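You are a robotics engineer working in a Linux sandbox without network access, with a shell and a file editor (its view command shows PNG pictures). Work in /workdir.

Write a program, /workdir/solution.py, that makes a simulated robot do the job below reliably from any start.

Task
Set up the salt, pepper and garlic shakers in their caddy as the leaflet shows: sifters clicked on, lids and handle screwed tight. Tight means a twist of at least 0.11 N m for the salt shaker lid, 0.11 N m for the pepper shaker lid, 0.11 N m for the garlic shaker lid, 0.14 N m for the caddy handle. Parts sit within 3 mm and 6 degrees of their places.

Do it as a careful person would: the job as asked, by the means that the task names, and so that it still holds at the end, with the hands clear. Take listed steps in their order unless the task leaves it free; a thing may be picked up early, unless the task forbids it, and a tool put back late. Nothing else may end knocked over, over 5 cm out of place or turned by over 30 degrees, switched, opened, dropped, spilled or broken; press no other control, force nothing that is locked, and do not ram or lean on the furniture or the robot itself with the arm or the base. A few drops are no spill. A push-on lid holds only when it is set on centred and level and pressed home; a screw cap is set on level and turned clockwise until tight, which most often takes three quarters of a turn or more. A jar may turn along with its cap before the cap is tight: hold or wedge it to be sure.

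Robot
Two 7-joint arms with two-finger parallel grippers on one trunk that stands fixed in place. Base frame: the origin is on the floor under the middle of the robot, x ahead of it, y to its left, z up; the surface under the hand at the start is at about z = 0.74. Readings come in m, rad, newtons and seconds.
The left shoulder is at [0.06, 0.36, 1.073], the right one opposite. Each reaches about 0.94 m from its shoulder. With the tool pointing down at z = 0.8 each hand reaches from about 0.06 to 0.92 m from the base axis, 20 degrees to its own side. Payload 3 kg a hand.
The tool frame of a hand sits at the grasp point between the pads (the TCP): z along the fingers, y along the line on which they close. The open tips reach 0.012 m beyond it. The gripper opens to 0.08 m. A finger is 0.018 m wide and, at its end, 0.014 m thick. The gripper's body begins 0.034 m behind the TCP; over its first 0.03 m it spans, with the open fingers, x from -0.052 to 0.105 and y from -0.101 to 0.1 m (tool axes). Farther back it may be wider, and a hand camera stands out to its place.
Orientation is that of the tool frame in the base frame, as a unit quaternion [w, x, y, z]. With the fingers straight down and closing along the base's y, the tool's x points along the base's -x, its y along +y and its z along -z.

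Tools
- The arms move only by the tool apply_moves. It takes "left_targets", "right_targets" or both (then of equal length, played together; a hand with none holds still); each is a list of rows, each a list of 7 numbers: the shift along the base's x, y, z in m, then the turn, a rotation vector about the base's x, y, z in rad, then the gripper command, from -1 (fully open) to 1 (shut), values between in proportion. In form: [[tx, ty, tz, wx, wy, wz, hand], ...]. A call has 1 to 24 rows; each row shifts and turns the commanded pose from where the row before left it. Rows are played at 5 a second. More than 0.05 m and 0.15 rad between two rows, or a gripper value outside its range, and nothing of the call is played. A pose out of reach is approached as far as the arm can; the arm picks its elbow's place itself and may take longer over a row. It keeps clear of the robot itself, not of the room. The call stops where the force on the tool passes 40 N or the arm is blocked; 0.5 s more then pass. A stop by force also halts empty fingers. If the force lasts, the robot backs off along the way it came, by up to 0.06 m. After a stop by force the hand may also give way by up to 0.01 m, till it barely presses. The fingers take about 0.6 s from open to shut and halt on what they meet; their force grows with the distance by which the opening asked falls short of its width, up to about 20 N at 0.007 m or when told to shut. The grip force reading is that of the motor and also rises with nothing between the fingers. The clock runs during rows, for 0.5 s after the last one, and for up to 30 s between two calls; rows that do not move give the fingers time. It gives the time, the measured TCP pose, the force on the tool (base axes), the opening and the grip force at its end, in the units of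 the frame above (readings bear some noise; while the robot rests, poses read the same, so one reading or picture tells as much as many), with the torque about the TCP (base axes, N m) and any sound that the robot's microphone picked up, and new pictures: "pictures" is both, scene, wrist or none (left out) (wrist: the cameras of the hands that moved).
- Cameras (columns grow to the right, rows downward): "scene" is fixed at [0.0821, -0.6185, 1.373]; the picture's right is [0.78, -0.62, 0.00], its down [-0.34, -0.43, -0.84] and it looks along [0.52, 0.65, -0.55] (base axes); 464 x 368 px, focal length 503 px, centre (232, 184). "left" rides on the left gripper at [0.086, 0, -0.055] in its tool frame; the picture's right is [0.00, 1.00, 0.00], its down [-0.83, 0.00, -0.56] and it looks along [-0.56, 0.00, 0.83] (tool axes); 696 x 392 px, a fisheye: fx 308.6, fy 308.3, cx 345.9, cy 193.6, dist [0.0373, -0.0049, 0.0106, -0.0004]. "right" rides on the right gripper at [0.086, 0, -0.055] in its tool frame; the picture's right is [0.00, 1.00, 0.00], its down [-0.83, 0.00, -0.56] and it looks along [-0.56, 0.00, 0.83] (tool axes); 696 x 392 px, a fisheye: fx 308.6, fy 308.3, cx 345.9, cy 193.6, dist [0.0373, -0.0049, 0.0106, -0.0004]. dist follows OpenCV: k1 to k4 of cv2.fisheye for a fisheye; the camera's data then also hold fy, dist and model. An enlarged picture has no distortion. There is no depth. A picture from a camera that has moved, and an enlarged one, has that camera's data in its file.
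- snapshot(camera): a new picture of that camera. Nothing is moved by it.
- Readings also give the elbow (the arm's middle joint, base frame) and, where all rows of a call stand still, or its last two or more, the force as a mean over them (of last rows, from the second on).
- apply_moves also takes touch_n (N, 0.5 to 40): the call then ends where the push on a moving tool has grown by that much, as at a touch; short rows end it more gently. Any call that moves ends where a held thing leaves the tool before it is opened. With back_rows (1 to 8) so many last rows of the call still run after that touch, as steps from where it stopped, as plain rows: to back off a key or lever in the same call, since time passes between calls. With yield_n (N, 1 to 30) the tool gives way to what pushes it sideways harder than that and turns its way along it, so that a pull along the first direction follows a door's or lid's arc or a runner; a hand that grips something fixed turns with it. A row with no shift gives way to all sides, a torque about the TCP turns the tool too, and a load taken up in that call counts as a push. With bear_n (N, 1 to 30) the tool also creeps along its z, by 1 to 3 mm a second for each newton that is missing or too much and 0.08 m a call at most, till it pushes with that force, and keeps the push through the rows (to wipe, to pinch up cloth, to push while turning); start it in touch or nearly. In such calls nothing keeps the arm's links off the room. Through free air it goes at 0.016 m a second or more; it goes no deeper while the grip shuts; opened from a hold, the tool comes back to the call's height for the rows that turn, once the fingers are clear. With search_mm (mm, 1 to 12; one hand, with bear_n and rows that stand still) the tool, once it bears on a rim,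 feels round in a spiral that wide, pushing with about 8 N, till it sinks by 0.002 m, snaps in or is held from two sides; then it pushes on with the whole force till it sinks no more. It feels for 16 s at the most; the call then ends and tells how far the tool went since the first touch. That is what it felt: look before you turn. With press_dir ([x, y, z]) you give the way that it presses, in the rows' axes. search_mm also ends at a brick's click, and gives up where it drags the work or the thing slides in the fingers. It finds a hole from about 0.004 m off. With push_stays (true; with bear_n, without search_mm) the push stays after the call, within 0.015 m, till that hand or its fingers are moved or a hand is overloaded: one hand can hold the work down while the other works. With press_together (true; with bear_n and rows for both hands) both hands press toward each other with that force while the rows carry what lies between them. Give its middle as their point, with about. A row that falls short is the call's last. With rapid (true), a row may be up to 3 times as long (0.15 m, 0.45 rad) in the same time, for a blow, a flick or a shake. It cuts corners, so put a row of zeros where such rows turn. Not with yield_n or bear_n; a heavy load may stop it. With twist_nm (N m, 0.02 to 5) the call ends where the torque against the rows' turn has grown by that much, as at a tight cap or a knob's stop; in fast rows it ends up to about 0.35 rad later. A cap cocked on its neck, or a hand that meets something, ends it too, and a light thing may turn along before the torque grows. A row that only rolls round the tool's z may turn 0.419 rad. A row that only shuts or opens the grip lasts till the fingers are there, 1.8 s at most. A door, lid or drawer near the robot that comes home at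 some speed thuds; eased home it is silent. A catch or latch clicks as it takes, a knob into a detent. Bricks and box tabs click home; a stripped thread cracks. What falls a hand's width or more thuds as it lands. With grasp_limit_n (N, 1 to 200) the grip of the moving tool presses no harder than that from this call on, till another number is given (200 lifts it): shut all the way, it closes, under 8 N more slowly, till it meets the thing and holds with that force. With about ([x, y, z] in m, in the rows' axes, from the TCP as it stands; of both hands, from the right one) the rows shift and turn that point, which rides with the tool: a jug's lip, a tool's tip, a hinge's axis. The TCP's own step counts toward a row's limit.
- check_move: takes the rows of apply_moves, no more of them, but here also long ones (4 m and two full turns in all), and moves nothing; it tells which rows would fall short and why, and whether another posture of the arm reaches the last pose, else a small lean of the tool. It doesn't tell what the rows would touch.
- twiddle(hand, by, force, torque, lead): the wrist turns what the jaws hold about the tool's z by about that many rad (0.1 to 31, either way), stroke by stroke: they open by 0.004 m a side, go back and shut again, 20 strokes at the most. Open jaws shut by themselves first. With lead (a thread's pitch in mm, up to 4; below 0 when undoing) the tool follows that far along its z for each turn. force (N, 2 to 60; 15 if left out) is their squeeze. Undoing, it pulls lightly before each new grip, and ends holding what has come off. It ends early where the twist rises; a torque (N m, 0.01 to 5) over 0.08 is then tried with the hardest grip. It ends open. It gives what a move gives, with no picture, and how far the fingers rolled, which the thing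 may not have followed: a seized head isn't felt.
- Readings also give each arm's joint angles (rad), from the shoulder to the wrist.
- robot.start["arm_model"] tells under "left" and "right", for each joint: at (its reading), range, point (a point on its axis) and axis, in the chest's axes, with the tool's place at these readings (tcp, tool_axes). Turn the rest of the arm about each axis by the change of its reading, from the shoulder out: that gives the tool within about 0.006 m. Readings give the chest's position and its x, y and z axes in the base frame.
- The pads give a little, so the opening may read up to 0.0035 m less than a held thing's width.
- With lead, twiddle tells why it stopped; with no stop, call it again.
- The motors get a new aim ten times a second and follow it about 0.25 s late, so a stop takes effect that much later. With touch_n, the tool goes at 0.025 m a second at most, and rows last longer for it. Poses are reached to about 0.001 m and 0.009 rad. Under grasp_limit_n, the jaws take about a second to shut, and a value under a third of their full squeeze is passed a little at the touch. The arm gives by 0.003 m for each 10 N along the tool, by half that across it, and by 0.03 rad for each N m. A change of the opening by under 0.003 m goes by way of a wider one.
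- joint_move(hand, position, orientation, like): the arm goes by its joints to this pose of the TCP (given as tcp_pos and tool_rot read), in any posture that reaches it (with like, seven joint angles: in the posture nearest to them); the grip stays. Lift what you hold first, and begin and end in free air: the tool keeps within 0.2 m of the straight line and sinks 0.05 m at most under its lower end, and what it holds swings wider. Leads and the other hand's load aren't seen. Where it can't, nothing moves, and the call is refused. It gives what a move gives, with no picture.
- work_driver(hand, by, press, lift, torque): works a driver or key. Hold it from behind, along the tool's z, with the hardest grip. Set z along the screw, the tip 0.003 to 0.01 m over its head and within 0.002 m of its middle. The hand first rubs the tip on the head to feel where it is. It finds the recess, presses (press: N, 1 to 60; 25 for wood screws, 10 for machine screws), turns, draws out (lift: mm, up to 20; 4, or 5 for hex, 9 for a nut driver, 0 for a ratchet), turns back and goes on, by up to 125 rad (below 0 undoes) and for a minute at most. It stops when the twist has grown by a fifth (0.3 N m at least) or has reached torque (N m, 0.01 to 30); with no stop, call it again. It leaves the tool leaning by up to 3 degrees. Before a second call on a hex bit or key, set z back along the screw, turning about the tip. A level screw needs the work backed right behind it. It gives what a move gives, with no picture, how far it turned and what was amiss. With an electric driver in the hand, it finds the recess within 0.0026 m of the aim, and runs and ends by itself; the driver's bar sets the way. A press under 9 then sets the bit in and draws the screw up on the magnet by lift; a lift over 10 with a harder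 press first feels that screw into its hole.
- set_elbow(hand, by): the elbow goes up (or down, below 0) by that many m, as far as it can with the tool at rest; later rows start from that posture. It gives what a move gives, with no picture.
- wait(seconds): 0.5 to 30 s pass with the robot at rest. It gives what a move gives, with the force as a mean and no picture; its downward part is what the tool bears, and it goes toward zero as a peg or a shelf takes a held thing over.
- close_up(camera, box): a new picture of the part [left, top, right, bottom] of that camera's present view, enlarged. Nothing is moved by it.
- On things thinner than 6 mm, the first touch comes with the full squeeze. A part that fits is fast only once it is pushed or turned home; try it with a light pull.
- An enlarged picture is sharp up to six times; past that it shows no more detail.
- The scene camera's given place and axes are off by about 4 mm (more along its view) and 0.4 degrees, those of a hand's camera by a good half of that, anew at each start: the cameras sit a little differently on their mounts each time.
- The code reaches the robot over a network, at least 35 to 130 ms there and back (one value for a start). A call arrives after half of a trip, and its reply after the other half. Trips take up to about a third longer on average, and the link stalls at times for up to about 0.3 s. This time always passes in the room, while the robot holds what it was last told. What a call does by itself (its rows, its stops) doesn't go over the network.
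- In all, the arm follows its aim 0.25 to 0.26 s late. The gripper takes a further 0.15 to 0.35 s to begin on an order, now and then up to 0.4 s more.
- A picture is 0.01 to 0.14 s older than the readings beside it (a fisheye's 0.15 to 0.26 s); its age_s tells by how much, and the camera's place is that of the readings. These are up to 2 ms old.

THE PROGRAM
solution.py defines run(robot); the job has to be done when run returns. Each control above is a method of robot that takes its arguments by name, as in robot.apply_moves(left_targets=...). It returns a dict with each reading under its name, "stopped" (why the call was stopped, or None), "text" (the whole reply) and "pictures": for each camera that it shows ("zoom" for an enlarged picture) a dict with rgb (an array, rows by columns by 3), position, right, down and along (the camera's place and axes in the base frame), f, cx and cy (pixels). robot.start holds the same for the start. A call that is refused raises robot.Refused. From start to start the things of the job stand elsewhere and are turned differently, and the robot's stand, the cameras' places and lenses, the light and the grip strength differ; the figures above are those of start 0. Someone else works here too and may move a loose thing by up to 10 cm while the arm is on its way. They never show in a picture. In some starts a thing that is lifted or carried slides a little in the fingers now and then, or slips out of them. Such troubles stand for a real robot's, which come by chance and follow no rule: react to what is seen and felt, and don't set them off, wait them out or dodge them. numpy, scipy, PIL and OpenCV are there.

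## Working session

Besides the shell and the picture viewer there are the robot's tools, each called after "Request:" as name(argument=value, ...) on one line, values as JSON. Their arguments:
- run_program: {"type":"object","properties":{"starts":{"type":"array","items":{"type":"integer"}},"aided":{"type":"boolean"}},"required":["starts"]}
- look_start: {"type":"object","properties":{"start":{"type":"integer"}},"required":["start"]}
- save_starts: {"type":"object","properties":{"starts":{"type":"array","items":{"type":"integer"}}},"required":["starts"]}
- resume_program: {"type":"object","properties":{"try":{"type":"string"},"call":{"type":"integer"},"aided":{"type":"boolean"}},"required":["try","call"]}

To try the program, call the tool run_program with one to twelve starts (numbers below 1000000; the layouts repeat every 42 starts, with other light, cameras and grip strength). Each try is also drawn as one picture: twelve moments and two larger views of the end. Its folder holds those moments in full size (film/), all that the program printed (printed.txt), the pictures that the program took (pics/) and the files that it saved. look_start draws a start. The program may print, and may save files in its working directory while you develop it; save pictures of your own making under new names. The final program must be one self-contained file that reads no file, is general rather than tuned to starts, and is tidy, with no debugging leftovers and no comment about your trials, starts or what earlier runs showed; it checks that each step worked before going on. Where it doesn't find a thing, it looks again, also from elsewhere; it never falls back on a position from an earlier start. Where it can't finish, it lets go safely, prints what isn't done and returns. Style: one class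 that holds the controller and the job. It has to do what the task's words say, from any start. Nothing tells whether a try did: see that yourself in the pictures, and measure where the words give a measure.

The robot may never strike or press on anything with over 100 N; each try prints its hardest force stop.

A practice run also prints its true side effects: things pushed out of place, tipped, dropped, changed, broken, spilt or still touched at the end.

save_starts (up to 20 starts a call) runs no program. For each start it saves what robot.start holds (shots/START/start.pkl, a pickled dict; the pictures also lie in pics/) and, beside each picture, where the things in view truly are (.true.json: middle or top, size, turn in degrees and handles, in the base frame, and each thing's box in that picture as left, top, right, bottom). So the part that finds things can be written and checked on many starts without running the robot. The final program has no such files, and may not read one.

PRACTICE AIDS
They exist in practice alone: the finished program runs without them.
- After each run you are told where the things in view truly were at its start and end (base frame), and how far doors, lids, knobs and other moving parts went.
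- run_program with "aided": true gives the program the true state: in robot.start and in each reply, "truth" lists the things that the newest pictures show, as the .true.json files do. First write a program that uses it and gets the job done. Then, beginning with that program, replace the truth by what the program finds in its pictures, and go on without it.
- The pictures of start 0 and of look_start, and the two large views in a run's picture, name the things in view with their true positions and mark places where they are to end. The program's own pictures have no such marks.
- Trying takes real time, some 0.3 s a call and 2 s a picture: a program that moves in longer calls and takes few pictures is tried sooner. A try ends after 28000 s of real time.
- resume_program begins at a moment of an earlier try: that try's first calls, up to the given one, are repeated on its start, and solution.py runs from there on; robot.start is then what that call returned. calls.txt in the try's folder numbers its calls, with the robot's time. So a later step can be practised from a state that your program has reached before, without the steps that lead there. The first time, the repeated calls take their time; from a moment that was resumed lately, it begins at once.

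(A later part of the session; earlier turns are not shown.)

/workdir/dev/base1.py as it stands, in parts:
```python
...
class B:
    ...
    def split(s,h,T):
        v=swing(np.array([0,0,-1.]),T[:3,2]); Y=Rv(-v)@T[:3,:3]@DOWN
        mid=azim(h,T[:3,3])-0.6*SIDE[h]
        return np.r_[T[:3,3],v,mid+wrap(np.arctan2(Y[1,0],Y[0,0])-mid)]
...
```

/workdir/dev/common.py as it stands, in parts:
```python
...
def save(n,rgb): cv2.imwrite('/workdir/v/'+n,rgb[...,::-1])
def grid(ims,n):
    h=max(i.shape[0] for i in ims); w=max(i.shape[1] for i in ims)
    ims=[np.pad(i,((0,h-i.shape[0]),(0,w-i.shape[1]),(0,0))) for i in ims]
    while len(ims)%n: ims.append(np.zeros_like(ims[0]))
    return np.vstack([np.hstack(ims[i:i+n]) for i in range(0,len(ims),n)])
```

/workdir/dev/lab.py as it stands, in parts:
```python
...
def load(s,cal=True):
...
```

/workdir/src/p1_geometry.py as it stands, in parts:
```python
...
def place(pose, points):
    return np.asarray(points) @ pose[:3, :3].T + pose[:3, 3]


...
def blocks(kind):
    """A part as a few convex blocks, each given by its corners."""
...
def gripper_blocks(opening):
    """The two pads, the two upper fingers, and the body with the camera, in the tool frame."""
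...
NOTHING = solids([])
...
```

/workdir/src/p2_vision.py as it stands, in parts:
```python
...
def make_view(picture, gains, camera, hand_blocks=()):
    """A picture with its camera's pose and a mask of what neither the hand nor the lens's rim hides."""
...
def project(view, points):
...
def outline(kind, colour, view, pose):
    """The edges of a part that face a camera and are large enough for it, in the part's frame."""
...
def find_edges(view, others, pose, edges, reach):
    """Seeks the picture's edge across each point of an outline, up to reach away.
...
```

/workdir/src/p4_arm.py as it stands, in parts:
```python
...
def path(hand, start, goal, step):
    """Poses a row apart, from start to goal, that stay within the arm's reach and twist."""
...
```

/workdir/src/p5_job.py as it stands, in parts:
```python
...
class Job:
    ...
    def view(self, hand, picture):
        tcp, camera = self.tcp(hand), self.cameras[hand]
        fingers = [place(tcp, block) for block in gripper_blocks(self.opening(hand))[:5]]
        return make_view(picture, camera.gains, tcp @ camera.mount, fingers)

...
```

```bash
cd /workdir; ls runs/009_start13 runs/009_start13/film; grep -v ' find ' runs/009_start13/log.txt | cut -c1-200 | sed -n 1,110p
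```

```text
runs/009_start13:
calls.txt
film
film.png
log.pkl
log.txt
pics
printed.txt
solution.py

runs/009_start13/film:
00_0s.png
01_43s.png
02_70s.png
03_94s.png
04_123s.png
05_152s.png
06_193s.png
07_241s.png
08_302s.png
09_375s.png
10_470s.png
11_556s.png
  #9 survey 
      caddy  at(629.6 74.8 762.0) t0.0 ERR(-0.4 -0.2 0.0) tt0 ty-90.0
      salt shaker  at(475.4 237.3 786.0) t0.0 ERR(-0.6 1.3 0.0) tt0 ty-123.0
      pepper shaker  at(596.9 373.2 791.4) t14.9 ERR(-0.1 -0.8 -0.6) tt14 ty43.0
      garlic shaker  at(766.5 100.8 786.0) t0.0 ERR(-1.5 -0.2 0.0) tt0 ty-112.0
      salt sifter  at(504.6 59.0 745.5) t0.0 ERR(-0.4 1.0 0.5) tt0 ty110.0
      pepper sifter  at(515.8 124.3 745.5) t0.0 ERR(-1.2 0.3 0.5) tt0 ty-123.0
      garlic sifter  at(755.1 -15.0 745.5) t0.0 ERR(-0.9 1.0 0.5) tt0 ty-168.0
      salt shaker lid  at(491.7 -218.1 753.5) t0.0 ERR(-0.3 0.9 0.5) tt0 ty62.0
      pepper shaker lid  at(783.4 -168.1 762.5) t0.0 ERR(-1.6 0.9 0.5) tt0 ty-166.0
      garlic shaker lid  at(591.8 -152.2 762.5) t0.0 ERR(-0.2 0.8 0.5) tt0 ty-113.0
      caddy handle  at(693.9 -175.5 810.5) t0.0 ERR(-1.1 0.5 0.5) tt0 ty123.0 s0.95 16.7s
#9 [11] install ======== salt shaker
  #9 plan right seat_goals h65.0 lam-0 lean0 tw-0.76 st0.642  
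  #13 inspect at(475.6 236.5 786.0) t0.0 ERR(-0.4 0.5 0.0) tt0 ty-123.0 s0.73 
  #15 inspect at(475.5 236.5 786.0) t0.0 ERR(-0.5 0.5 0.0) tt0 ty-123.0 s0.84 
   #16 [40] apply_m right p[0.4745, 0.2375, 0.8153] F[0.7, 0.0, 0.6] M[0.01, 0.0, 0.0] w0.0551 
   #17 [41] apply_m right p[0.4762, 0.2359, 0.8044] F[-0.3, 0.8, 0.7] M[-0.02, 0.01, 0.01] w0.0551 
  #17 reach_for off(0.7 -0.6 -0.6)  
  #18 set_grip 0.0456  
  #22 measure_held at(620.6 146.6 941.4) t0.1 ERR(0.6 0.6 -0.6) tt0 ty-91.0 tcp-in-part(-0.1 -0.1 64.8) axis[-0.0013 -0.005  -1.    ] s0.73 
  #23 measure caddy at(630.3 75.5 761.9) t0.0 ERR(0.3 0.5 -0.1) tt0 ty-90.0 s0.84 
   #25 [50] apply_m right p[0.6209, 0.1469, 0.8492] F[-1.0, -0.8, -1.6] M[-0.03, -0.01, -0.02] w0.0456 
   #26 [53] apply_m right p[0.6209, 0.148, 0.8157] F[-0.7, -0.6, -0.9] M[0.06, -0.01, -0.01] w0.0456 stopped in row 2 (right hand): touch
  #26 lower True off(0.2 0.5 -0.0)  
  #29 check_seated at(620.1 147.5 796.9) t0.2 ERR(0.1 0.5 -0.1) tt0 ty-90.0 misfit(0.7 0.0) True s0.73 
#29 [56] install ======== pepper shaker
  #29 plan left seat_goals h65.0 lam-0 lean15 tw-0.18 st0.459  
  #33 inspect at(597.1 374.3 791.9) t13.7 ERR(0.1 0.3 -0.1) tt14 ty43.0 s0.73 
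  #35 inspect at(597.1 374.2 791.9) t13.7 ERR(0.1 0.2 -0.1) tt14 ty43.0 s0.84 
   #36 [69] apply_m left p[0.5973, 0.3808, 0.8164] F[0.5, 0.4, 0.0] M[-0.01, 0.01, -0.01] w0.0547 
   #37 [70] apply_m left p[0.5971, 0.3784, 0.811] F[-0.7, -0.2, -0.4] M[-0.01, 0.0, -0.03] w0.0547 
  #37 reach_for off(0.1 -0.3 0.7)  
  #38 set_grip 0.0456  
  #42 measure_held at(622.6 74.8 943.4) t0.6 ERR(0.6 -0.2 0.4) tt1 ty0.0 tcp-in-part(0.1 -0.1 64.6) axis[ 0.0012 -0.0025 -1.    ] s0.73 
  #43 measure caddy at(630.2 75.0 762.0) t0.0 ERR(0.2 0.0 -0.0) tt0 ty-90.0 s0.88 
   #45 [80] apply_m left p[0.6211, 0.0748, 0.8492] F[-0.1, -0.2, -1.5] M[-0.03, 0.01, 0.0] w0.0456 
   #46 [82] apply_m left p[0.6224, 0.0741, 0.8159] F[0.8, -1.0, -2.1] M[-0.01, 0.02, -0.02] w0.0456 stopped in row 2 (left hand): touch
  #46 lower True off(1.3 -0.8 0.3)  
  #49 check_seated at(622.1 74.6 797.6) t0.5 ERR(0.1 -0.4 0.6) tt0 ty0.0 misfit(1.0 0.6) True s0.73 
#49 [86] install ======== garlic shaker
  #49 plan left seat_goals h65.0 lam-0 lean0 tw0.76 st0.667  
  #52 inspect at(767.8 100.9 786.0) t0.0 ERR(-0.2 -0.1 0.0) tt0 ty-112.0 s0.73 
  #54 inspect at(767.8 100.8 786.0) t0.0 ERR(-0.2 -0.2 0.0) tt0 ty-112.0 s0.84 
   #55 [94] apply_m left p[0.7698, 0.0996, 0.8127] F[-0.5, -0.2, 0.6] M[0.0, -0.02, -0.01] w0.0546 
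   #56 [95] apply_m left p[0.7683, 0.1007, 0.8042] F[0.2, 0.1, -0.5] M[0.02, -0.01, 0.03] w0.0546 
  #56 reach_for off(0.5 -0.1 -0.8)  
  #57 set_grip 0.0456  
  #61 measure_held at(620.3 2.8 941.1) t0.1 ERR(0.3 -0.2 0.1) tt0 ty-180.0 tcp-in-part(0.1 0.2 64.3) axis[-0.0006  0.0024 -1.    ] s0.72 
  #62 measure caddy at(630.3 75.2 761.9) t0.0 ERR(0.3 0.2 -0.1) tt0 ty-90.0 s0.85 
   #64 [105] apply_m left p[0.6211, 0.0037, 0.8502] F[-0.1, 0.0, -1.6] M[-0.02, -0.04, 0.0] w0.0456 
   #65 [108] apply_m left p[0.6221, 0.0036, 0.8153] F[0.9, 0.2, 0.1] M[-0.05, 0.04, 0.01] w0.0456 stopped in row 2 (left hand): touch
  #65 lower True off(1.1 0.5 0.1)  
  #68 check_seated at(621.8 3.8 797.2) t0.2 ERR(-0.2 -0.2 0.2) tt0 ty180.0 misfit(0.9 0.3) True s0.73 
#68 [111] install ======== salt sifter
  #68 plan left seat_goals h14.5 lam-0 lean0 tw1.20 st0.463  1.7s
  #71 inspect at(504.8 57.9 745.5) t0.0 ERR(-0.2 -0.1 0.5) tt0 ty110.0 s0.79 
  #73 inspect at(504.9 57.8 745.5) t0.0 ERR(-0.1 -0.2 0.5) tt0 ty110.0 s0.88 
   #74 [122] apply_m left p[0.5069, 0.0572, 0.7614] F[-0.3, -0.3, -0.3] M[-0.03, -0.05, 0.03] w0.0439 
   #75 [123] apply_m left p[0.5043, 0.058, 0.755] F[-1.0, 1.1, -0.4] M[-0.01, 0.01, -0.01] w0.0439 
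  #75 reach_for off(-0.6 0.2 0.5)  
  #76 set_grip 0.0338  
  #80 measure_held at(621.4 145.1 898.9) t0.3 ERR(0.4 -0.9 -1.1) tt0 ty24.0 tcp-in-part(-1.4 0.1 15.9) axis[-0.0071  0.002  -1.    ] s0.66 
  #81 measure salt shaker at(620.4 147.0 797.4) t0.1 ERR(0.4 -0.0 0.4) tt0 ty-90.0 s0.73 
   #83 [133] apply_m left p[0.6208, 0.1483, 0.866] F[0.1, -0.3, -1.2] M[-0.01, 0.0, 0.02] w0.0337 
   #84 [135] apply_m left p[0.6198, 0.1485, 0.8499] F[0.5, 0.1, 0.9] M[0.08, 0.1, 0.0] w0.0337 stopped in row 2 (left hand): touch heard: snap
   #85 [135] apply_m left p[0.6202, 0.1484, 0.8498] F[-1.1, 0.9, 6.8] M[0.09, 0.15, -0.04] w0.0337 
  #85 lower True off(-0.0 -0.0 -1.0)  
  #88 measure salt shaker at(620.5 147.4 797.2) t0.1 ERR(-0.5 -0.6 0.2) tt0 ty-90.0 s0.73 
  #88 check_seated at(620.5 147.1 839.8) t0.8 ERR(-0.5 -0.9 -0.2) tt0 ty24.0 misfit(0.3 -0.5) True s0.73 
#88 [139] install ======== pepper sifter
  #88 plan left seat_goals h14.5 lam-0 lean0 tw1.26 st0.439  1.5s
  #91 inspect at(516.1 123.6 745.5) t0.0 ERR(-0.9 -0.4 0.5) tt0 ty-123.0 s0.79 
  #93 inspect at(516.1 123.6 745.5) t0.0 ERR(-0.9 -0.4 0.5) tt0 ty-123.0 s0.87 
   #94 [150] apply_m left p[0.5179, 0.1249, 0.7634] F[0.0, 0.3, -0.2] M[-0.01, -0.03, -0.02] w0.0436 
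   #95 [151] apply_m left p[0.5153, 0.1233, 0.7542] F[0.3, 0.3, 0.1] M[-0.03, 0.01, -0.01] w0.0436 
  #95 reach_for off(-0.8 -0.3 -0.3)  
  #96 set_grip 0.034  
  #100 measure_held at(621.3 74.8 899.2) t1.1 ERR(0.3 -0.2 -0.8) tt0 ty146.0 tcp-in-part(-1.5 -0.1 14.9) axis[-0.0236  0.0075 -0.9997] s0.65 
  #101 measure pepper shaker at(622.0 74.4 797.1) t0.1 ERR(-0.0 -0.6 0.1) tt0 ty0.0 s0.73 
   #103 [161] apply_m left p[0.6226, 0.0761, 0.8641] F[0.2, -0.3, -0.6] M[-0.03, -0.02, -0.05] w0.034 
   #104 [163] apply_m left p[0.6215, 0.0754, 0.8493] F[0.7, -0.3, 0.2] M[0.01, 0.02, -0.02] w0.034 stopped in row 2 (left hand): touch heard: snap
   #105 [164] apply_m left p[0.6217, 0.0753, 0.8493] F[-1.5, 0.9, 6.4] M[0.06, 0.1, 0.0] w0.034 
  #105 lower True off(-0.2 -0.7 -0.2)  
  #108 measure pepper shaker at(621.6 73.9 796.9) t0.0 ERR(-0.4 -0.1 -0.1) tt0 ty0.0 s0.73 
  #108 check_seated at(621.7 74.2 840.1) t0.6 ERR(-0.3 0.2 0.1) tt0 ty146.0 misfit(0.3 0.2) True s0.79 
#108 [167] install ======== garlic sifter
  #108 plan right seat_goals h14.5 lam-0 lean0 tw1.22 st0.697  1.3s
  #112 inspect at(756.0 -15.3 745.5) t0.0 ERR(-0.0 0.7 0.5) tt0 ty-168.0 s0.79 
  #114 inspect at(755.9 -15.3 745.5) t0.0 ERR(-0.1 0.7 0.5) tt0 ty-168.0 s0.88 
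   #115 [183] apply_m right p[0.7559, -0.0144, 0.7645] F[0.2, 0.2, -0.5] M[-0.01, -0.03, -0.02] w0.0439 
   #116 [184] apply_m right p[0.7554, -0.0158, 0.7538] F[0.4, -0.4, -0.6] M[0.0, -0.01, -0.01] w0.0439 
  #116 reach_for off(-0.5 -0.5 -0.7)  
  #117 set_grip 0.0337  
  #121 measure_held at(620.9 2.9 900.8) t1.0 ERR(-0.1 -0.1 -1.2) tt0 ty141.0 tcp-in-part(-0.3 0.1 15.2) axis[-0.0134 -0.0025 -0.9999] s0.72 
  #122 measure garlic shaker at(621.9 3.8 796.7) t0.1 ERR(-0.1 -0.2 -0.3) tt0 ty180.0 s0.73 
   #124 [193] apply_m right p[0.6219, 0.0046, 0.864] F[0.0, -0.2, 0.0] M[-0.03, 0.03, 0.03] w0.0338 
   #125 [194] apply_m right p[0.6227, 0.0039, 0.8498] F[-0.8, -1.0, -0.9] M[-0.03, 0.07, 0.02] w0.0338 stopped in row 2 (right hand): touch heard: snap
   #126 [195] apply_m right p[0.6226, 0.0041, 0.8497] F[-3.6, -2.1, 7.0] M[-0.04, 0.09, 0.0] w0.0338 
  #126 lower True off(0.7 0.0 0.3)  
  #129 measure garlic shaker at(621.9 3.8 796.7) t0.1 ERR(-0.1 -0.2 -0.3) tt0 ty180.0 s0.73 
  #129 check_seated at(622.0 3.6 839.9) t0.0 ERR(-0.0 -0.4 -0.1) tt0 ty139.0 misfit(0.2 0.2) True s0.79 
#129 [199] install ======== salt shaker lid
  #129 plan left seat_goals h17.5 lam-0 lean0 tw-0.40 st0.643  1.3s
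  #133 inspect at(491.8 -218.2 753.5) t0.0 ERR(-0.2 0.8 0.5) tt0 ty62.0 s0.73 
  #135 inspect at(491.8 -218.6 753.5) t0.0 ERR(-0.2 0.4 0.5) tt0 ty62.0 s0.72 
   #136 [214] apply_m left p[0.4928, -0.2194, 0.7663] F[-0.7, -0.1, -0.5] M[0.03, -0.01, -0.01] w0.052 
   #137 [216] apply_m left p[0.4919, -0.2183, 0.7585] F[0.9, 0.3, 0.6] M[0.02, 0.0, 0.01] w0.052 
  #137 reach_for off(0.1 0.3 1.0)  
  #138 set_grip 0.0415  
```

View /workdir/runs/009_start13/film.png

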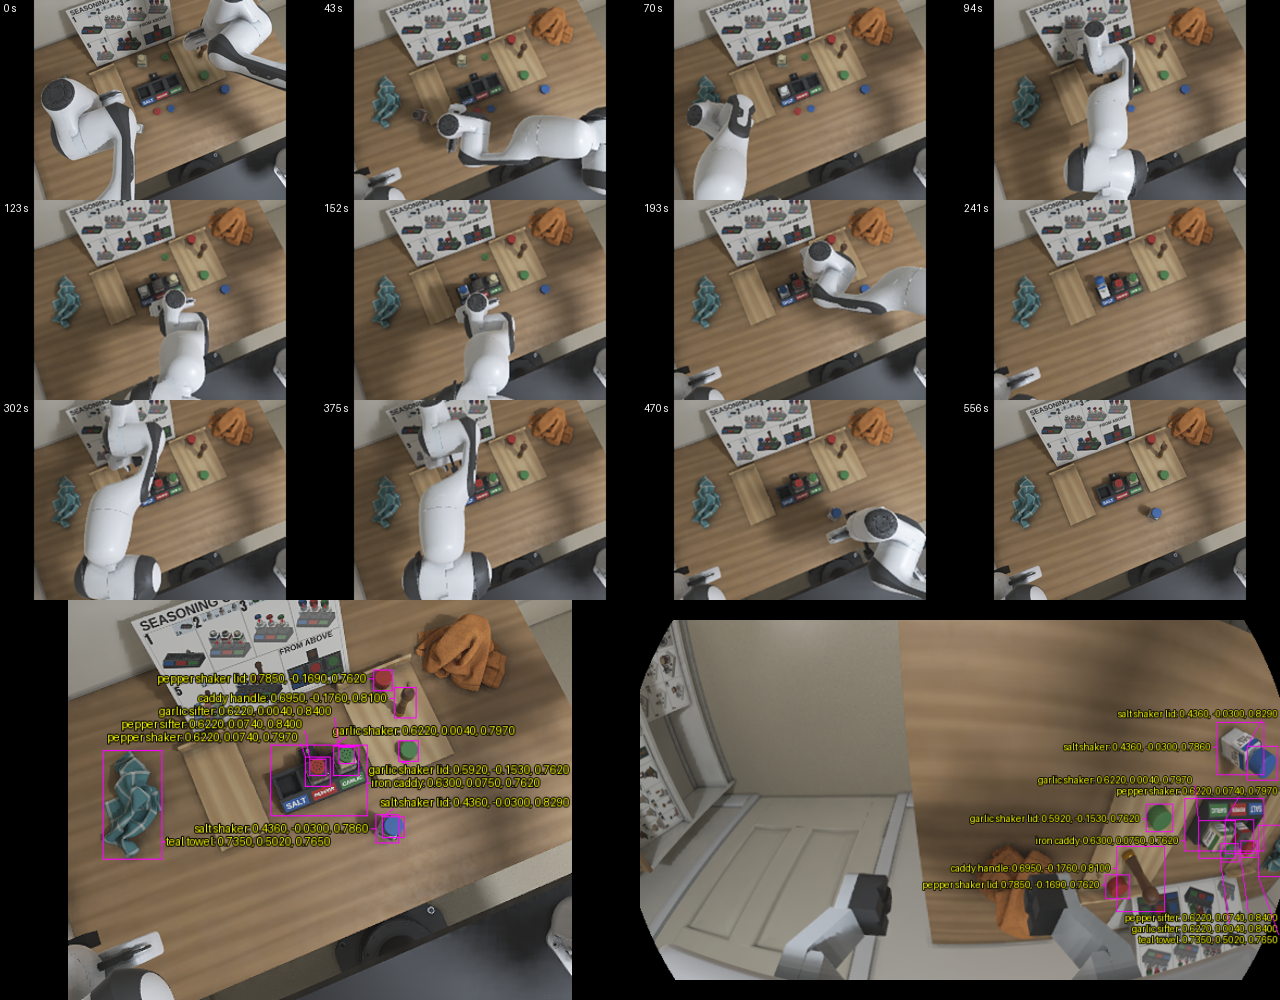

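```bash
cd /workdir && grep -v ' find ' runs/009_start13/log.txt | cut -c1-220 | sed -n 110,125p; sed -n 138,156p runs/009_start13/calls.txt | cut -c1-260; ls runs/009_start13/pics | tr '\n' ' ' | cut -c1-100; ls runs/009_start13/pics | grep -E '^1(4|5)' | tr '\n' ' '; cat dev/common.py dev/lab.py
```

```text
  #138 set_grip 0.0415  
  #142 measure_held at(620.2 147.0 908.6) t1.0 ERR(0.2 -0.0 -0.4) tt0 ty102.0 tcp-in-part(0.3 0.5 18.5) axis[-0.0193 -0.0021 -0.9998] s0.62 
  #143 measure salt shaker at(620.7 147.6 797.1) t0.3 ERR(-0.3 -0.4 0.1) tt0 ty-90.0 s0.73 
   #145 [226] apply_m left p[0.6209, 0.1488, 0.8702] F[0.1, 0.4, -0.6] M[0.0, -0.01, -0.02] w0.0415 
   #146 [228] apply_m left p[0.6204, 0.148, 0.8453] F[-0.4, -0.7, 0.6] M[0.02, 0.08, 0.0] w0.0415 stopped in row 2 (left hand): touch
  #146 lower True off(-0.2 -0.4 -0.5)  
!! #149 [231] measure: the salt shaker is not where it was best 0.00
  #151 plan right lying_goals h-1.0 lam-120 lean52 tw0.92 st0.564  3.0s
  #156 inspect at(569.0 153.4 777.1) t79.3 ERR(-102.0 5.4 -50.9) tt52 ty97.0 s0.47 
  #156 plan right lying_goals h-1.7 lam-128 lean48 tw0.99 st0.566  2.8s
!! #159 [254] inspect: the salt shaker lid is not where it was best 0.35
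  #163 plan left seat_goals h17.5 lam-0 lean24 tw1.14 st0.654  
  #166 inspect at(671.4 147.8 828.2) t54.3 ERR(0.4 -0.2 0.2) tt52 ty97.0 s0.77 
  #166 plan left standing_goals h20.3 lam30 lean24 tw1.09 st0.653  1.6s
  #169 inspect at(671.5 147.9 828.2) t54.2 ERR(0.5 -0.1 0.2) tt52 ty97.0 s0.77 
  #171 inspect at(671.4 147.9 828.1) t54.0 ERR(0.4 -0.1 0.1) tt52 ty97.0 s0.87 
138 217.2 s apply_moves
139 218.5 s apply_moves
140 222.5 s apply_moves
141 222.6 s snapshot
142 223.2 s close_up
143 223.3 s close_up
144 224.6 s apply_moves
145 225.5 s apply_moves
146 227.6 s apply_moves
147 229.0 s apply_moves
148 230.7 s apply_moves
149 230.8 s close_up
150 234.4 s apply_moves
151 234.5 s snapshot
152 241.4 s apply_moves
153 247.3 s apply_moves
154 249.1 s apply_moves
155 249.2 s snapshot
156 249.3 s close_up
000_left.json 000_left.png 000_right.json 000_right.png 000_scene.json 000_scene.png 002_left.json 0
143_right.json 143_right.png 144_zoom.json 144_zoom.png 145_zoom.json 145_zoom.png 153_zoom.json 153_zoom.png 157_left.json 157_left.png 158_zoom.json 158_zoom.png import json,pickle,glob,numpy as np,cv2
def truth(s):
    T={}
    for c in ['scene','left','right']:
        for t in json.load(open(f'/workdir/shots/{s}/pics/000_{c}.true.json'))['things']:
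            T.setdefault(t['name'],t)
    return T
def start(s): return pickle.load(open(f'/workdir/shots/{s}/start.pkl','rb'))
def save(n,rgb): cv2.imwrite('/workdir/v/'+n,rgb[...,::-1])
def grid(ims,n):
    h=max(i.shape[0] for i in ims); w=max(i.shape[1] for i in ims)
    ims=[np.pad(i,((0,h-i.shape[0]),(0,w-i.shape[1]),(0,0))) for i in ims]
    while len(ims)%n: ims.append(np.zeros_like(ims[0]))
    return np.vstack([np.hstack(ims[i:i+n]) for i in range(0,len(ims),n)])
from common import *
import time
np.set_printoptions(precision=4,suppress=True,linewidth=200)
for f in sorted(glob.glob('/workdir/src/p[123]*.py')): exec(compile(open(f).read(),f,'exec'))
S=[0,2,10,11,16,19,23,25,30,34,35,41]
def key(n):
    if n=='iron caddy': return ('caddy',None)
    if n=='caddy handle': return ('handle',None)
    w=n.split()
    if w[0] in SPICES: return ({'shaker':'jar'}.get(w[-1],w[-1]),w[0])
def col(k): return COLOUR.get(k[1],DARK)
def caddy_truth(T): t=T['iron caddy']; return frame(turn(UP*np.radians(t['yaw'])),[*t['centre'][:2],TABLE])
def load(s,cal=True):
    log,err,T=pickle.load(open(f'/workdir/runs/008_start{s}/log.pkl','rb'))
    M={}
    for h in SIDE:
        P=[l['pic'] for l in log if l['hand']==h and l['tag']=='survey']; g=white_balance(P)
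        V=[make_view(p,g,MOUNT) for p in P]
        X,q=fit(V,'pads',None,np.eye(4),(5,4,3,2,1,.7,.5,.5),spread=[.002]*3+[.002]*3)
        M[h]=(np.linalg.inv(X)@MOUNT,q,X)
        for l in log:
            if l['hand']==h: l['view']=make_view(l['pic'],g,l['tool']@M[h][0],[place(l['tool'],b) for b in gripper_blocks(l['opening'])[:5]])
    return log,T,M
def overlay(view,kind,colour,pose,im=None,c=(255,255,0),k=1):
    im=np.clip(view.rgb,0,255).astype('u1') if im is None else im
    if im.shape[0]!=view.rgb.shape[0]*k: im=cv2.resize(im,None,fx=k,fy=k,interpolation=cv2.INTER_CUBIC)
    e=outline(kind,colour,view,pose)
    for u in project(view,place(pose,e[:,:3])): cv2.circle(im,tuple(int(x) for x in np.round(((u+.5)*k-.5)*16)),16,c,-1,cv2.LINE_AA,4)
    return im
def show_fit(view,kind,colour,P,reach=1.5e-3,size=450,pad=1.25,others=NOTHING):
    im=np.clip(255*(np.clip(view.rgb,0,255)/255)**.8,0,255).astype('u1')
    u=project(view,place(P,np.vstack(blocks(kind)))); c=(u.min(0)+u.max(0))/2; r=(u.max(0)-u.min(0)).max()/2*pad; k=size/2/r
    im=cv2.warpAffine(im,np.float32([[k,0,size/2-k*c[0]],[0,k,size/2-k*c[1]]]),(size,size),flags=cv2.INTER_CUBIC)
    pts,N,o,cl,px,ins=find_edges(view,others,P,outline(kind,colour,view,P),reach)
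    pt=lambda X: tuple(int(x) for x in np.round(((project(view,X)-c)*k+size/2)*16))
    for p,n,d,w in zip(pts,N,o,cl):
        cv2.circle(im,pt(p),20,(255,255,0) if w>.5 else (255,0,255),-1,cv2.LINE_AA,4)
        if w>.5: cv2.line(im,pt(p),pt(p+n*d*3),(0,0,0),1,cv2.LINE_AA,4)
    return im

def parts_of(T): return [SimpleNamespace(name=n,kind=key(n)[0],spice=key(n)[1],colour=col(key(n))) for n in T if key(n)]
```

```bash
cd /workdir && python - <<'E'
import sys; sys.path.insert(0,'dev')
from common import *
L=pickle.load(open('runs/009_start13/log.pkl','rb'))
for v in L['views']:
    if 140<=v['call']<=160:
        T=v['truth']; print(v['call'],v['hand'],v['tcp'][:3,3].round(4),round(v['opening'],4),[(n,T[n]['centre'],T[n]['tilt'],T[n]['yaw'],T[n].get('call')) for n in ('salt shaker','salt shaker lid')])
import os
f=sorted(os.listdir('runs/009_start13/pics')); print([x for x in f if x.endswith('png') and 140<int(x[:3])<165])
ims=[cv2.imread('runs/009_start13/pics/'+x)[...,::-1] for x in ['144_zoom.png','145_zoom.png','153_zoom.png']]
save('a.png',grid([cv2.resize(i,(460,460)) for i in ims],3))
E
cat runs/009_start13/printed.txt | head
```

```text
141 left [0.6201 0.1475 0.9136] 0.0415 [('salt shaker', [0.621, 0.148, 0.797], 0, -90.0, 141), ('salt shaker lid', [0.62, 0.147, 0.909], 0, 102.0, 141)]
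142 left [0.6201 0.1475 0.9136] 0.0415 [('salt shaker', [0.621, 0.148, 0.797], 0, -90.0, 142), ('salt shaker lid', [0.62, 0.147, 0.909], 0, 102.0, 142)]
143 left [0.6201 0.1475 0.9136] 0.0415 [('salt shaker', [0.621, 0.148, 0.797], 0, -90.0, 143), ('salt shaker lid', [0.62, 0.147, 0.909], 0, 102.0, 143)]
149 left [0.6216 0.1482 0.9086] 0.052 [('salt shaker', [0.637, 0.148, 0.801], 52, -90.0, 149), ('salt shaker lid', [0.671, 0.148, 0.828], 52, 97.0, 149)]
151 left [0.5492 0.0747 0.9999] 0.052 [('salt shaker', [0.637, 0.148, 0.801], 52, -90.0, 151), ('salt shaker lid', [0.671, 0.148, 0.828], 52, 97.0, 151)]
155 right [0.5    0.1499 0.9177] 0.0518 [('salt shaker', [0.637, 0.148, 0.801], 52, -90.0, 155), ('salt shaker lid', [0.671, 0.148, 0.828], 52, 97.0, 155)]
156 right [0.5    0.1499 0.9177] 0.0518 [('salt shaker', [0.637, 0.148, 0.801], 52, -90.0, 156), ('salt shaker lid', [0.671, 0.148, 0.828], 52, 97.0, 156)]
158 right [0.5017 0.1539 0.9119] 0.0518 [('salt shaker', [0.637, 0.148, 0.801], 52, -90.0, 158), ('salt shaker lid', [0.671, 0.148, 0.828], 52, 97.0, 158)]
159 right [0.5017 0.1539 0.9119] 0.0518 [('salt shaker', [0.637, 0.148, 0.801], 52, -90.0, 159), ('salt shaker lid', [0.671, 0.148, 0.828], 52, 97.0, 159)]
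['143_right.png', '144_zoom.png', '145_zoom.png', '153_zoom.png', '157_left.png', '158_zoom.png', '160_zoom.png']
Stopped at the salt shaker lid: the salt shaker lid is not where it was.
Not done: salt shaker lid, pepper shaker lid, garlic shaker lid, caddy handle
```

View /workdir/v/a.png

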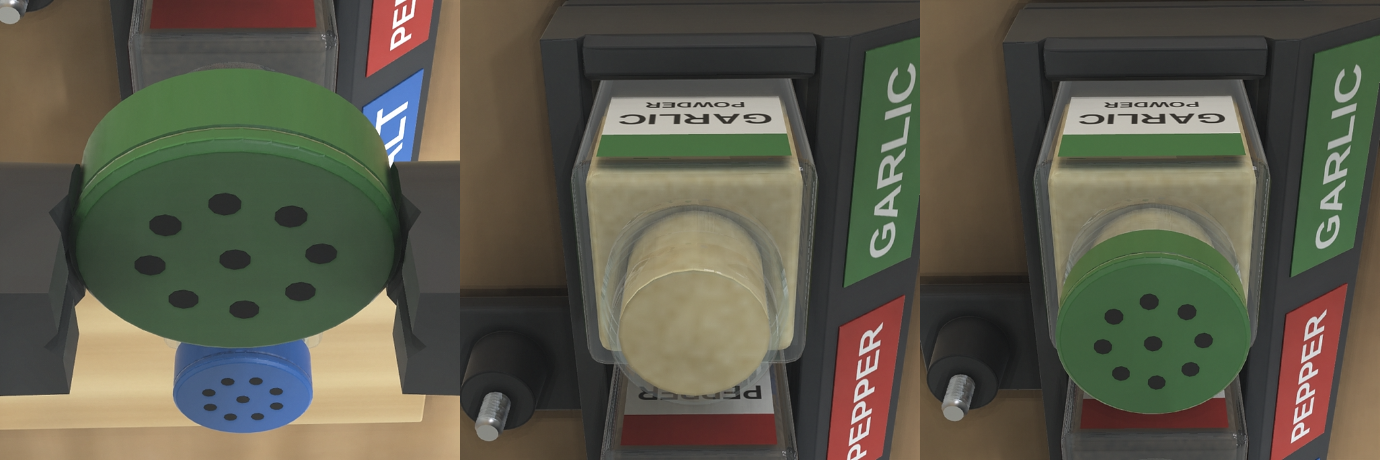

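```bash
cd /workdir && ls runs/009_start13/pics | grep png | tr '\n' ' ' | cut -c1-1500; echo; cat runs/009_start13/pics/144_zoom.json; python - <<'E'
import pickle
L=pickle.load(open('runs/009_start13/log.pkl','rb'))
print([v['call'] for v in L['views']]); print(L['views'][20]['pic'])
E
```

```text
000_left.png 000_right.png 000_scene.png 002_left.png 003_right.png 006_left.png 007_right.png 009_left.png 010_right.png 014_right.png 015_zoom.png 018_zoom.png 025_right.png 026_zoom.png 027_zoom.png 035_zoom.png 039_left.png 040_zoom.png 042_zoom.png 050_left.png 051_zoom.png 052_zoom.png 059_zoom.png 062_left.png 063_zoom.png 065_zoom.png 073_left.png 074_zoom.png 075_zoom.png 082_zoom.png 085_left.png 086_zoom.png 088_zoom.png 096_left.png 097_zoom.png 098_zoom.png 106_zoom.png 109_left.png 110_zoom.png 112_zoom.png 119_left.png 120_zoom.png 121_zoom.png 129_zoom.png 133_right.png 134_zoom.png 136_zoom.png 143_right.png 144_zoom.png 145_zoom.png 153_zoom.png 157_left.png 158_zoom.png 160_zoom.png 167_left.png 168_zoom.png 169_zoom.png 176_zoom.png 178_left.png 183_right.png 184_zoom.png 186_right.png 187_zoom.png 192_left.png 195_left.png 196_zoom.png 198_left.png 199_zoom.png 201_zoom.png 207_left.png 208_zoom.png 211_left.png 212_zoom.png 216_left.png 217_zoom.png 220_left.png 221_zoom.png 225_zoom.png 230_left.png 231_zoom.png 235_left.png 236_zoom.png 239_left.png 240_zoom.png 242_zoom.png 248_left.png 249_zoom.png 252_left.png 253_zoom.png 257_left.png 258_zoom.png 261_left.png 262_zoom.png 265_zoom.png 271_left.png 272_zoom.png 275_left.png 276_zoom.png 280_left.png 281_zoom.png 284_left.png 285_zoom.png 288_zoom.png 295_left.png 296_zoom.png 300_left.png 301_zoom.png 309_right.png 312_left.png 313_zoom.png 316_right.png 320_left.png 321_zoom.png 324_right.png 327_

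{"position": [0.6206, -0.082, 0.9653], "right": [-1.0, 0.0054, 0.0007], "down": [0.0049, 0.8299, 0.5579], "along": [0.0024, 0.5579, -0.8299], "f": 1378.6, "cx": 357.7, "cy": -145.5, "age_s": 0.202}[9, 9, 9, 9, 9, 9, 12, 13, 15, 21, 22, 23, 29, 32, 33, 35, 41, 42, 43, 49, 51, 52, 54, 60, 61, 62, 68, 70, 71, 73, 79, 80, 81, 88, 90, 91, 93, 99, 100, 101, 108, 111, 112, 114, 120, 121, 122, 129, 132, 133, 135, 141, 142, 143, 149, 151, 155, 156, 158, 159, 163, 165, 166, 168, 169, 171, 176, 177, 180, 181, 184, 185, 188, 189, 192, 197, 198, 201, 202, 205, 206, 208, 213, 214, 217, 218, 221, 222, 225, 226, 229, 234, 235, 238, 239, 242, 243, 246, 247, 250, 256, 257, 261, 262, 269, 272, 273, 276, 279, 280, 283, 286, 287, 290, 293, 294, 297, 300, 301]
{'position': array([0.6859, 0.1312, 0.9629]), 'right': array([ 0.372 ,  0.9282, -0.001 ]), 'down': array([ 0.7671, -0.3068,  0.5634]), 'along': array([ 0.5227, -0.2104, -0.8262]), 'f': 308.6, 'cx': 345.9, 'cy': 193.6, 'fy': 308.3, 'dist': array([ 0.0373, -0.0049,  0.0106, -0.0004]), 'model': 'fisheye', 'age_s': 0.236}
```

```bash
cd /workdir && cat > dev/rl.py <<'E'
from common import *
import os,time,sys
np.set_printoptions(precision=4,suppress=True,linewidth=200)
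for f in sorted(glob.glob('/workdir/src/p*.py')): exec(compile(open(f).read(),f,'exec'))
def loadrun(name):
    d='/workdir/runs/'+name; L=pickle.load(open(d+'/log.pkl','rb'))
    F=sorted((x for x in os.listdir(d+'/pics') if x.endswith('png') and not x.startswith('000')),key=lambda x:int(x.split('_')[0]))
    F=F[len(F)-len(L['views']):] if len(F)>len(L['views']) else F
    for v,f in zip(L['views'],F): v['file']=d+'/pics/'+f
    L['by']={}
    for v in L['views']: L['by'].setdefault(v['call'],v)
    return L
def rgb_of(v): return cv2.imread(v['file'])[...,::-1].copy()
def view_of(v):
    return make_view(dict(v['pic'],rgb=rgb_of(v)),v['gains'],v['tcp']@v['mount'],[place(v['tcp'],b) for b in gripper_blocks(v['opening'])[:5]])
def sheet(L,calls,name='a.png',n=3,h=400):
    ims=[]
    for c in calls:
        im=rgb_of(L['by'][c]); im=cv2.resize(im,(im.shape[1]*h//im.shape[0],h),interpolation=cv2.INTER_AREA)
        cv2.putText(im,str(c),(4,20),0,.6,(255,255,0),2); ims.append(im)
    rows=[np.hstack(ims[i:i+n]) for i in range(0,len(ims),n)]; save(name,grid(rows,1))
def show_fit(view,kind,colour,P,reach=1.5e-3,size=450,pad=1.25,others=NOTHING):
    im=np.clip(255*(np.clip(view.rgb,0,255)/255)**.8,0,255).astype('u1')
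    u=project(view,place(P,np.vstack(blocks(kind)))); c=(u.min(0)+u.max(0))/2; r=(u.max(0)-u.min(0)).max()/2*pad; k=size/2/r
    im=cv2.warpAffine(im,np.float32([[k,0,size/2-k*c[0]],[0,k,size/2-k*c[1]]]),(size,size),flags=cv2.INTER_CUBIC)
    pts,N,o,cl,px,ins=find_edges(view,others,P,outline(kind,colour,view,P),reach)
    pt=lambda X: tuple(int(x) for x in np.round(((project(view,X)-c)*k+size/2)*16))
    for p,n,d,w in zip(pts,N,o,cl):
        cv2.circle(im,pt(p),20,(255,255,0) if w>.5 else (255,0,255),-1,cv2.LINE_AA,4)
        if w>.5: cv2.line(im,pt(p),pt(p+n*d*3),(0,0,0),1,cv2.LINE_AA,4)
    return im
E
cd dev && python -c "
from rl import *
L=loadrun('009_start13'); print(L['by'][149]['file'])
sheet(L,[142,143,149,141,151],n=3)"
```

```text
/workdir/runs/009_start13/pics/176_zoom.png
```

View /workdir/v/a.png

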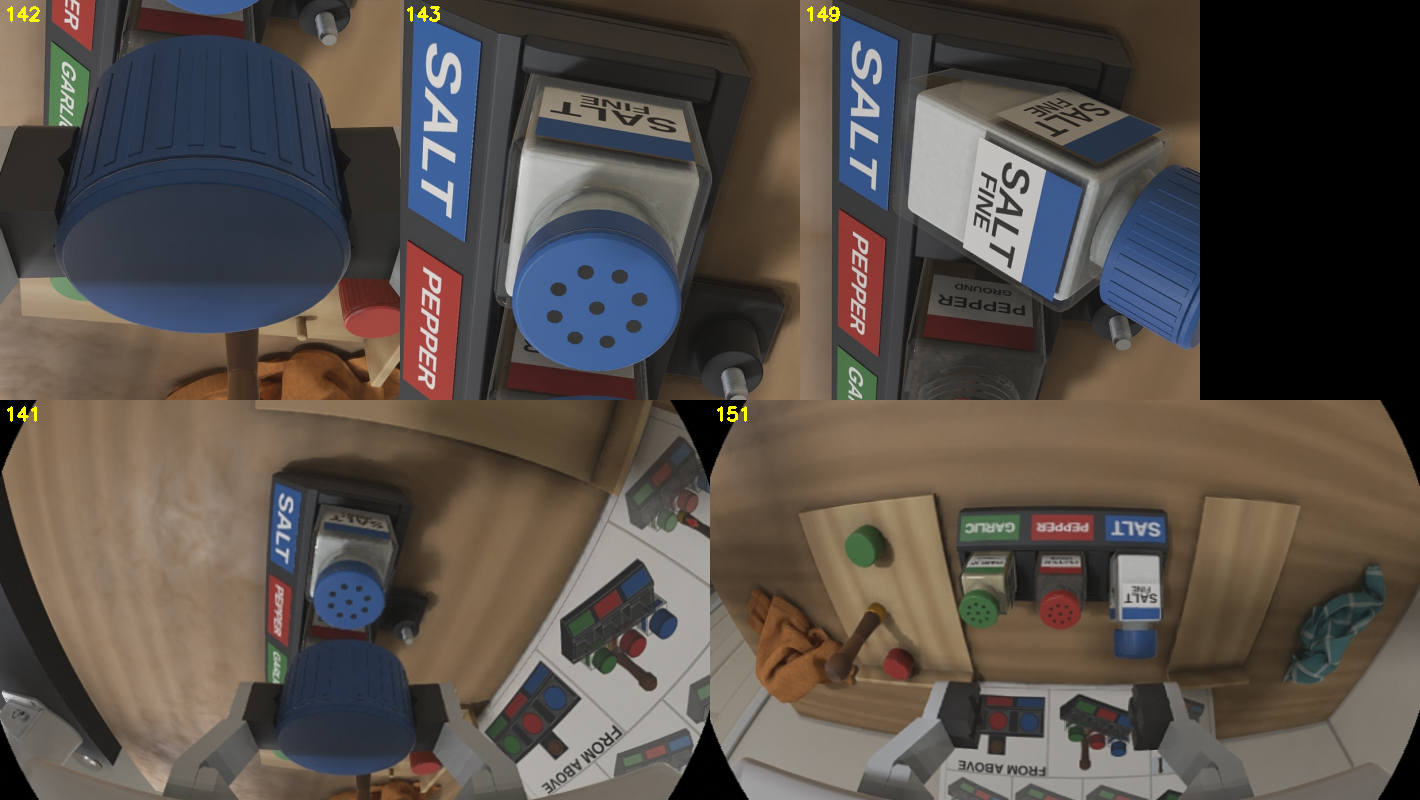

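```bash
cd /workdir && cp solution.py /tmp/sol_dev.py && cat > solution.py <<'E'
import numpy as np
def run(robot):
    def show(r,tag):
        T={t['name']:t for t in r.get('truth') or []}
        print(tag,r['time_s'],r['left_tcp_pos'],r['left_force'],r['left_ft_torque'],r['left_opening'],r['left_grip_force'],r.get('stopped'),[(T[n]['centre'],T[n]['tilt']) for n in ('salt shaker','salt shaker lid') if n in T])
    show(robot.start,'start')
    r=robot.close_up(camera='left',box=[180,60,510,390]); print([(t['name'],t['centre'],t['tilt']) for t in r['truth'] if 'salt' in t['name']])
    g=1-2*0.052/0.08
    for k in range(3):
        r=robot.apply_moves(left_targets=[[0,0,0.012,0,0,0,g]],pictures='wrist'); show(r,k)
E
```

```text
(no output)
```

Request:
resume_program(try="009_start13", call=147, aided=true)

```text
start 13: the program ran to its end; ended at 232 s after 4 calls; force stops 0; side effects: shaker salt lid is still touched; picture: runs/010_start13/film.png
truly, at the start (base frame, m): iron caddy middle [0.63, 0.075, 0.762], turned -90.0 degrees; salt shaker middle [0.476, 0.236, 0.786], turned -123.0 degrees; pepper shaker middle [0.597, 0.374, 0.792], turned 43.0 degrees; garlic shaker middle [0.768, 0.101, 0.786], turned -112.0 degrees; salt sifter middle [0.505, 0.058, 0.745], turned 110.0 degrees; salt shaker lid middle [0.492, -0.219, 0.753], turned 62.0 degrees; pepper sifter middle [0.517, 0.124, 0.745], turned -123.0 degrees; pepper shaker lid middle [0.785, -0.169, 0.762], turned -166.0 degrees; garlic sifter middle [0.756, -0.016, 0.745], turned -168.0 degrees; garlic shaker lid middle [0.592, -0.153, 0.762], turned -113.0 degrees; caddy handle middle [0.695, -0.176, 0.81], turned 123.0 degrees; shaker lid board middle [0.679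, -0.158, 0.759], turned -89.0 degrees; shaker jar board middle [0.675, 0.293, 0.759], turned -88.0 degrees; orange t-shirt middle [0.776, -0.383, 0.772], its own corners (two of the hem, then the upper outer ends) [[0.769, -0.304, 0.741], [0.778, -0.376, 0.741], [0.676, -0.432, 0.741], [0.851, -0.328, 0.741]], the middle of its top edge [0.751, -0.467, 0.745], 20% lying open; teal towel middle [0.735, 0.502, 0.765], its own corners [[0.858, 0.478, 0.744], [0.762, 0.512, 0.741], [0.608, 0.552, 0.741], [0.758, 0.578, 0.741]], 19% lying open; seasoning leaflet middle [0.931, 0.105, 0.873], turned -91.0 degrees
truly, at the end (base frame, m): iron caddy middle [0.63, 0.075, 0.762], turned -90.0 degrees; salt shaker middle [0.618, 0.147, 0.823], turned -88.0 degrees; pepper shaker middle [0.622, 0.074, 0.797], turned 0.0 degrees; garlic shaker middle [0.622, 0.004, 0.797], turned 180.0 degrees; salt shaker lid middle [0.625, 0.147, 0.866], turned 104.0 degrees; pepper sifter middle [0.622, 0.074, 0.84], turned 146.0 degrees; pepper shaker lid middle [0.785, -0.169, 0.762], turned -166.0 degrees; garlic sifter middle [0.622, 0.004, 0.84], turned 139.0 degrees; garlic shaker lid middle [0.592, -0.153, 0.762], turned -113.0 degrees; caddy handle middle [0.695, -0.176, 0.81], turned 123.0 degrees; shaker jar board middle [0.675, 0.293, 0.759], turned -88.0 degrees; seasoning leaflet middle [0.931, 0.105, 0.873], turned -91.0 degrees; shaker lid board middle [0.679, -0.158, 0.759], turned -89.0 degrees; teal towel middle [0.735, 0.502, 0.765], its own corners [[0.858, 0.478, 0.744], [0.762, 0.512, 0.741], [0.608, 0.552, 0.741], [0.758, 0.578, 0.741]], 19% lying open
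start 229.0 [0.6208, 0.1479, 0.8455] [1.3, 0.4, -0.7] [0.02, -0.04, 0.02] 0.052 0.1 None [([0.619, 0.147, 0.798], 3), ([0.617, 0.147, 0.842], 3)]
[('salt shaker', [0.619, 0.147, 0.798], 3), ('salt sifter', [0.617, 0.147, 0.842], 3), ('salt shaker lid', [0.617, 0.147, 0.842], 3)]
0 230.0 [0.621, 0.1485, 0.8577] [0.1, 0.2, -2.0] [0.01, -0.05, 0.0] 0.052 0.0 None [([0.618, 0.147, 0.81], 3), ([0.617, 0.147, 0.854], 3)]
1 230.8 [0.622, 0.1488, 0.8706] [0.2, -0.1, -1.1] [0.02, 0.0, -0.02] 0.052 0.1 None [([0.618, 0.146, 0.822], 2), ([0.618, 0.147, 0.866], 2)]
2 231.6 [0.622, 0.149, 0.8816] [1.1, -0.4, 0.0] [0.0, -0.02, -0.01] 0.0521 0.4 None [([0.618, 0.147, 0.823], 10), ([0.625, 0.147, 0.866], 10)]
```

```bash
cd /workdir && cp /tmp/sol_dev.py solution.py; ls runs/010_start13/pics | grep png | tail -6; cd dev; python -c "
from common import *
import os
d='/workdir/runs/010_start13/pics/'; F=[f for f in sorted(os.listdir(d)) if f.endswith('png')]
z=[f for f in F if 'zoom' in f][-1]; l=[f for f in F if 'left' in f][-2]
a=cv2.imread(d+z)[...,::-1]; b=cv2.imread(d+l)[...,::-1][120:392,200:490]
g=lambda i:(255*(i/255)**.6).astype('u1')
save('a.png',grid([g(a),g(cv2.resize(b,None,fx=2.5,fy=2.5,interpolation=cv2.INTER_CUBIC))],2))"
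```

```text
176_zoom.png
177_left.png
178_left.png
179_left.png
```

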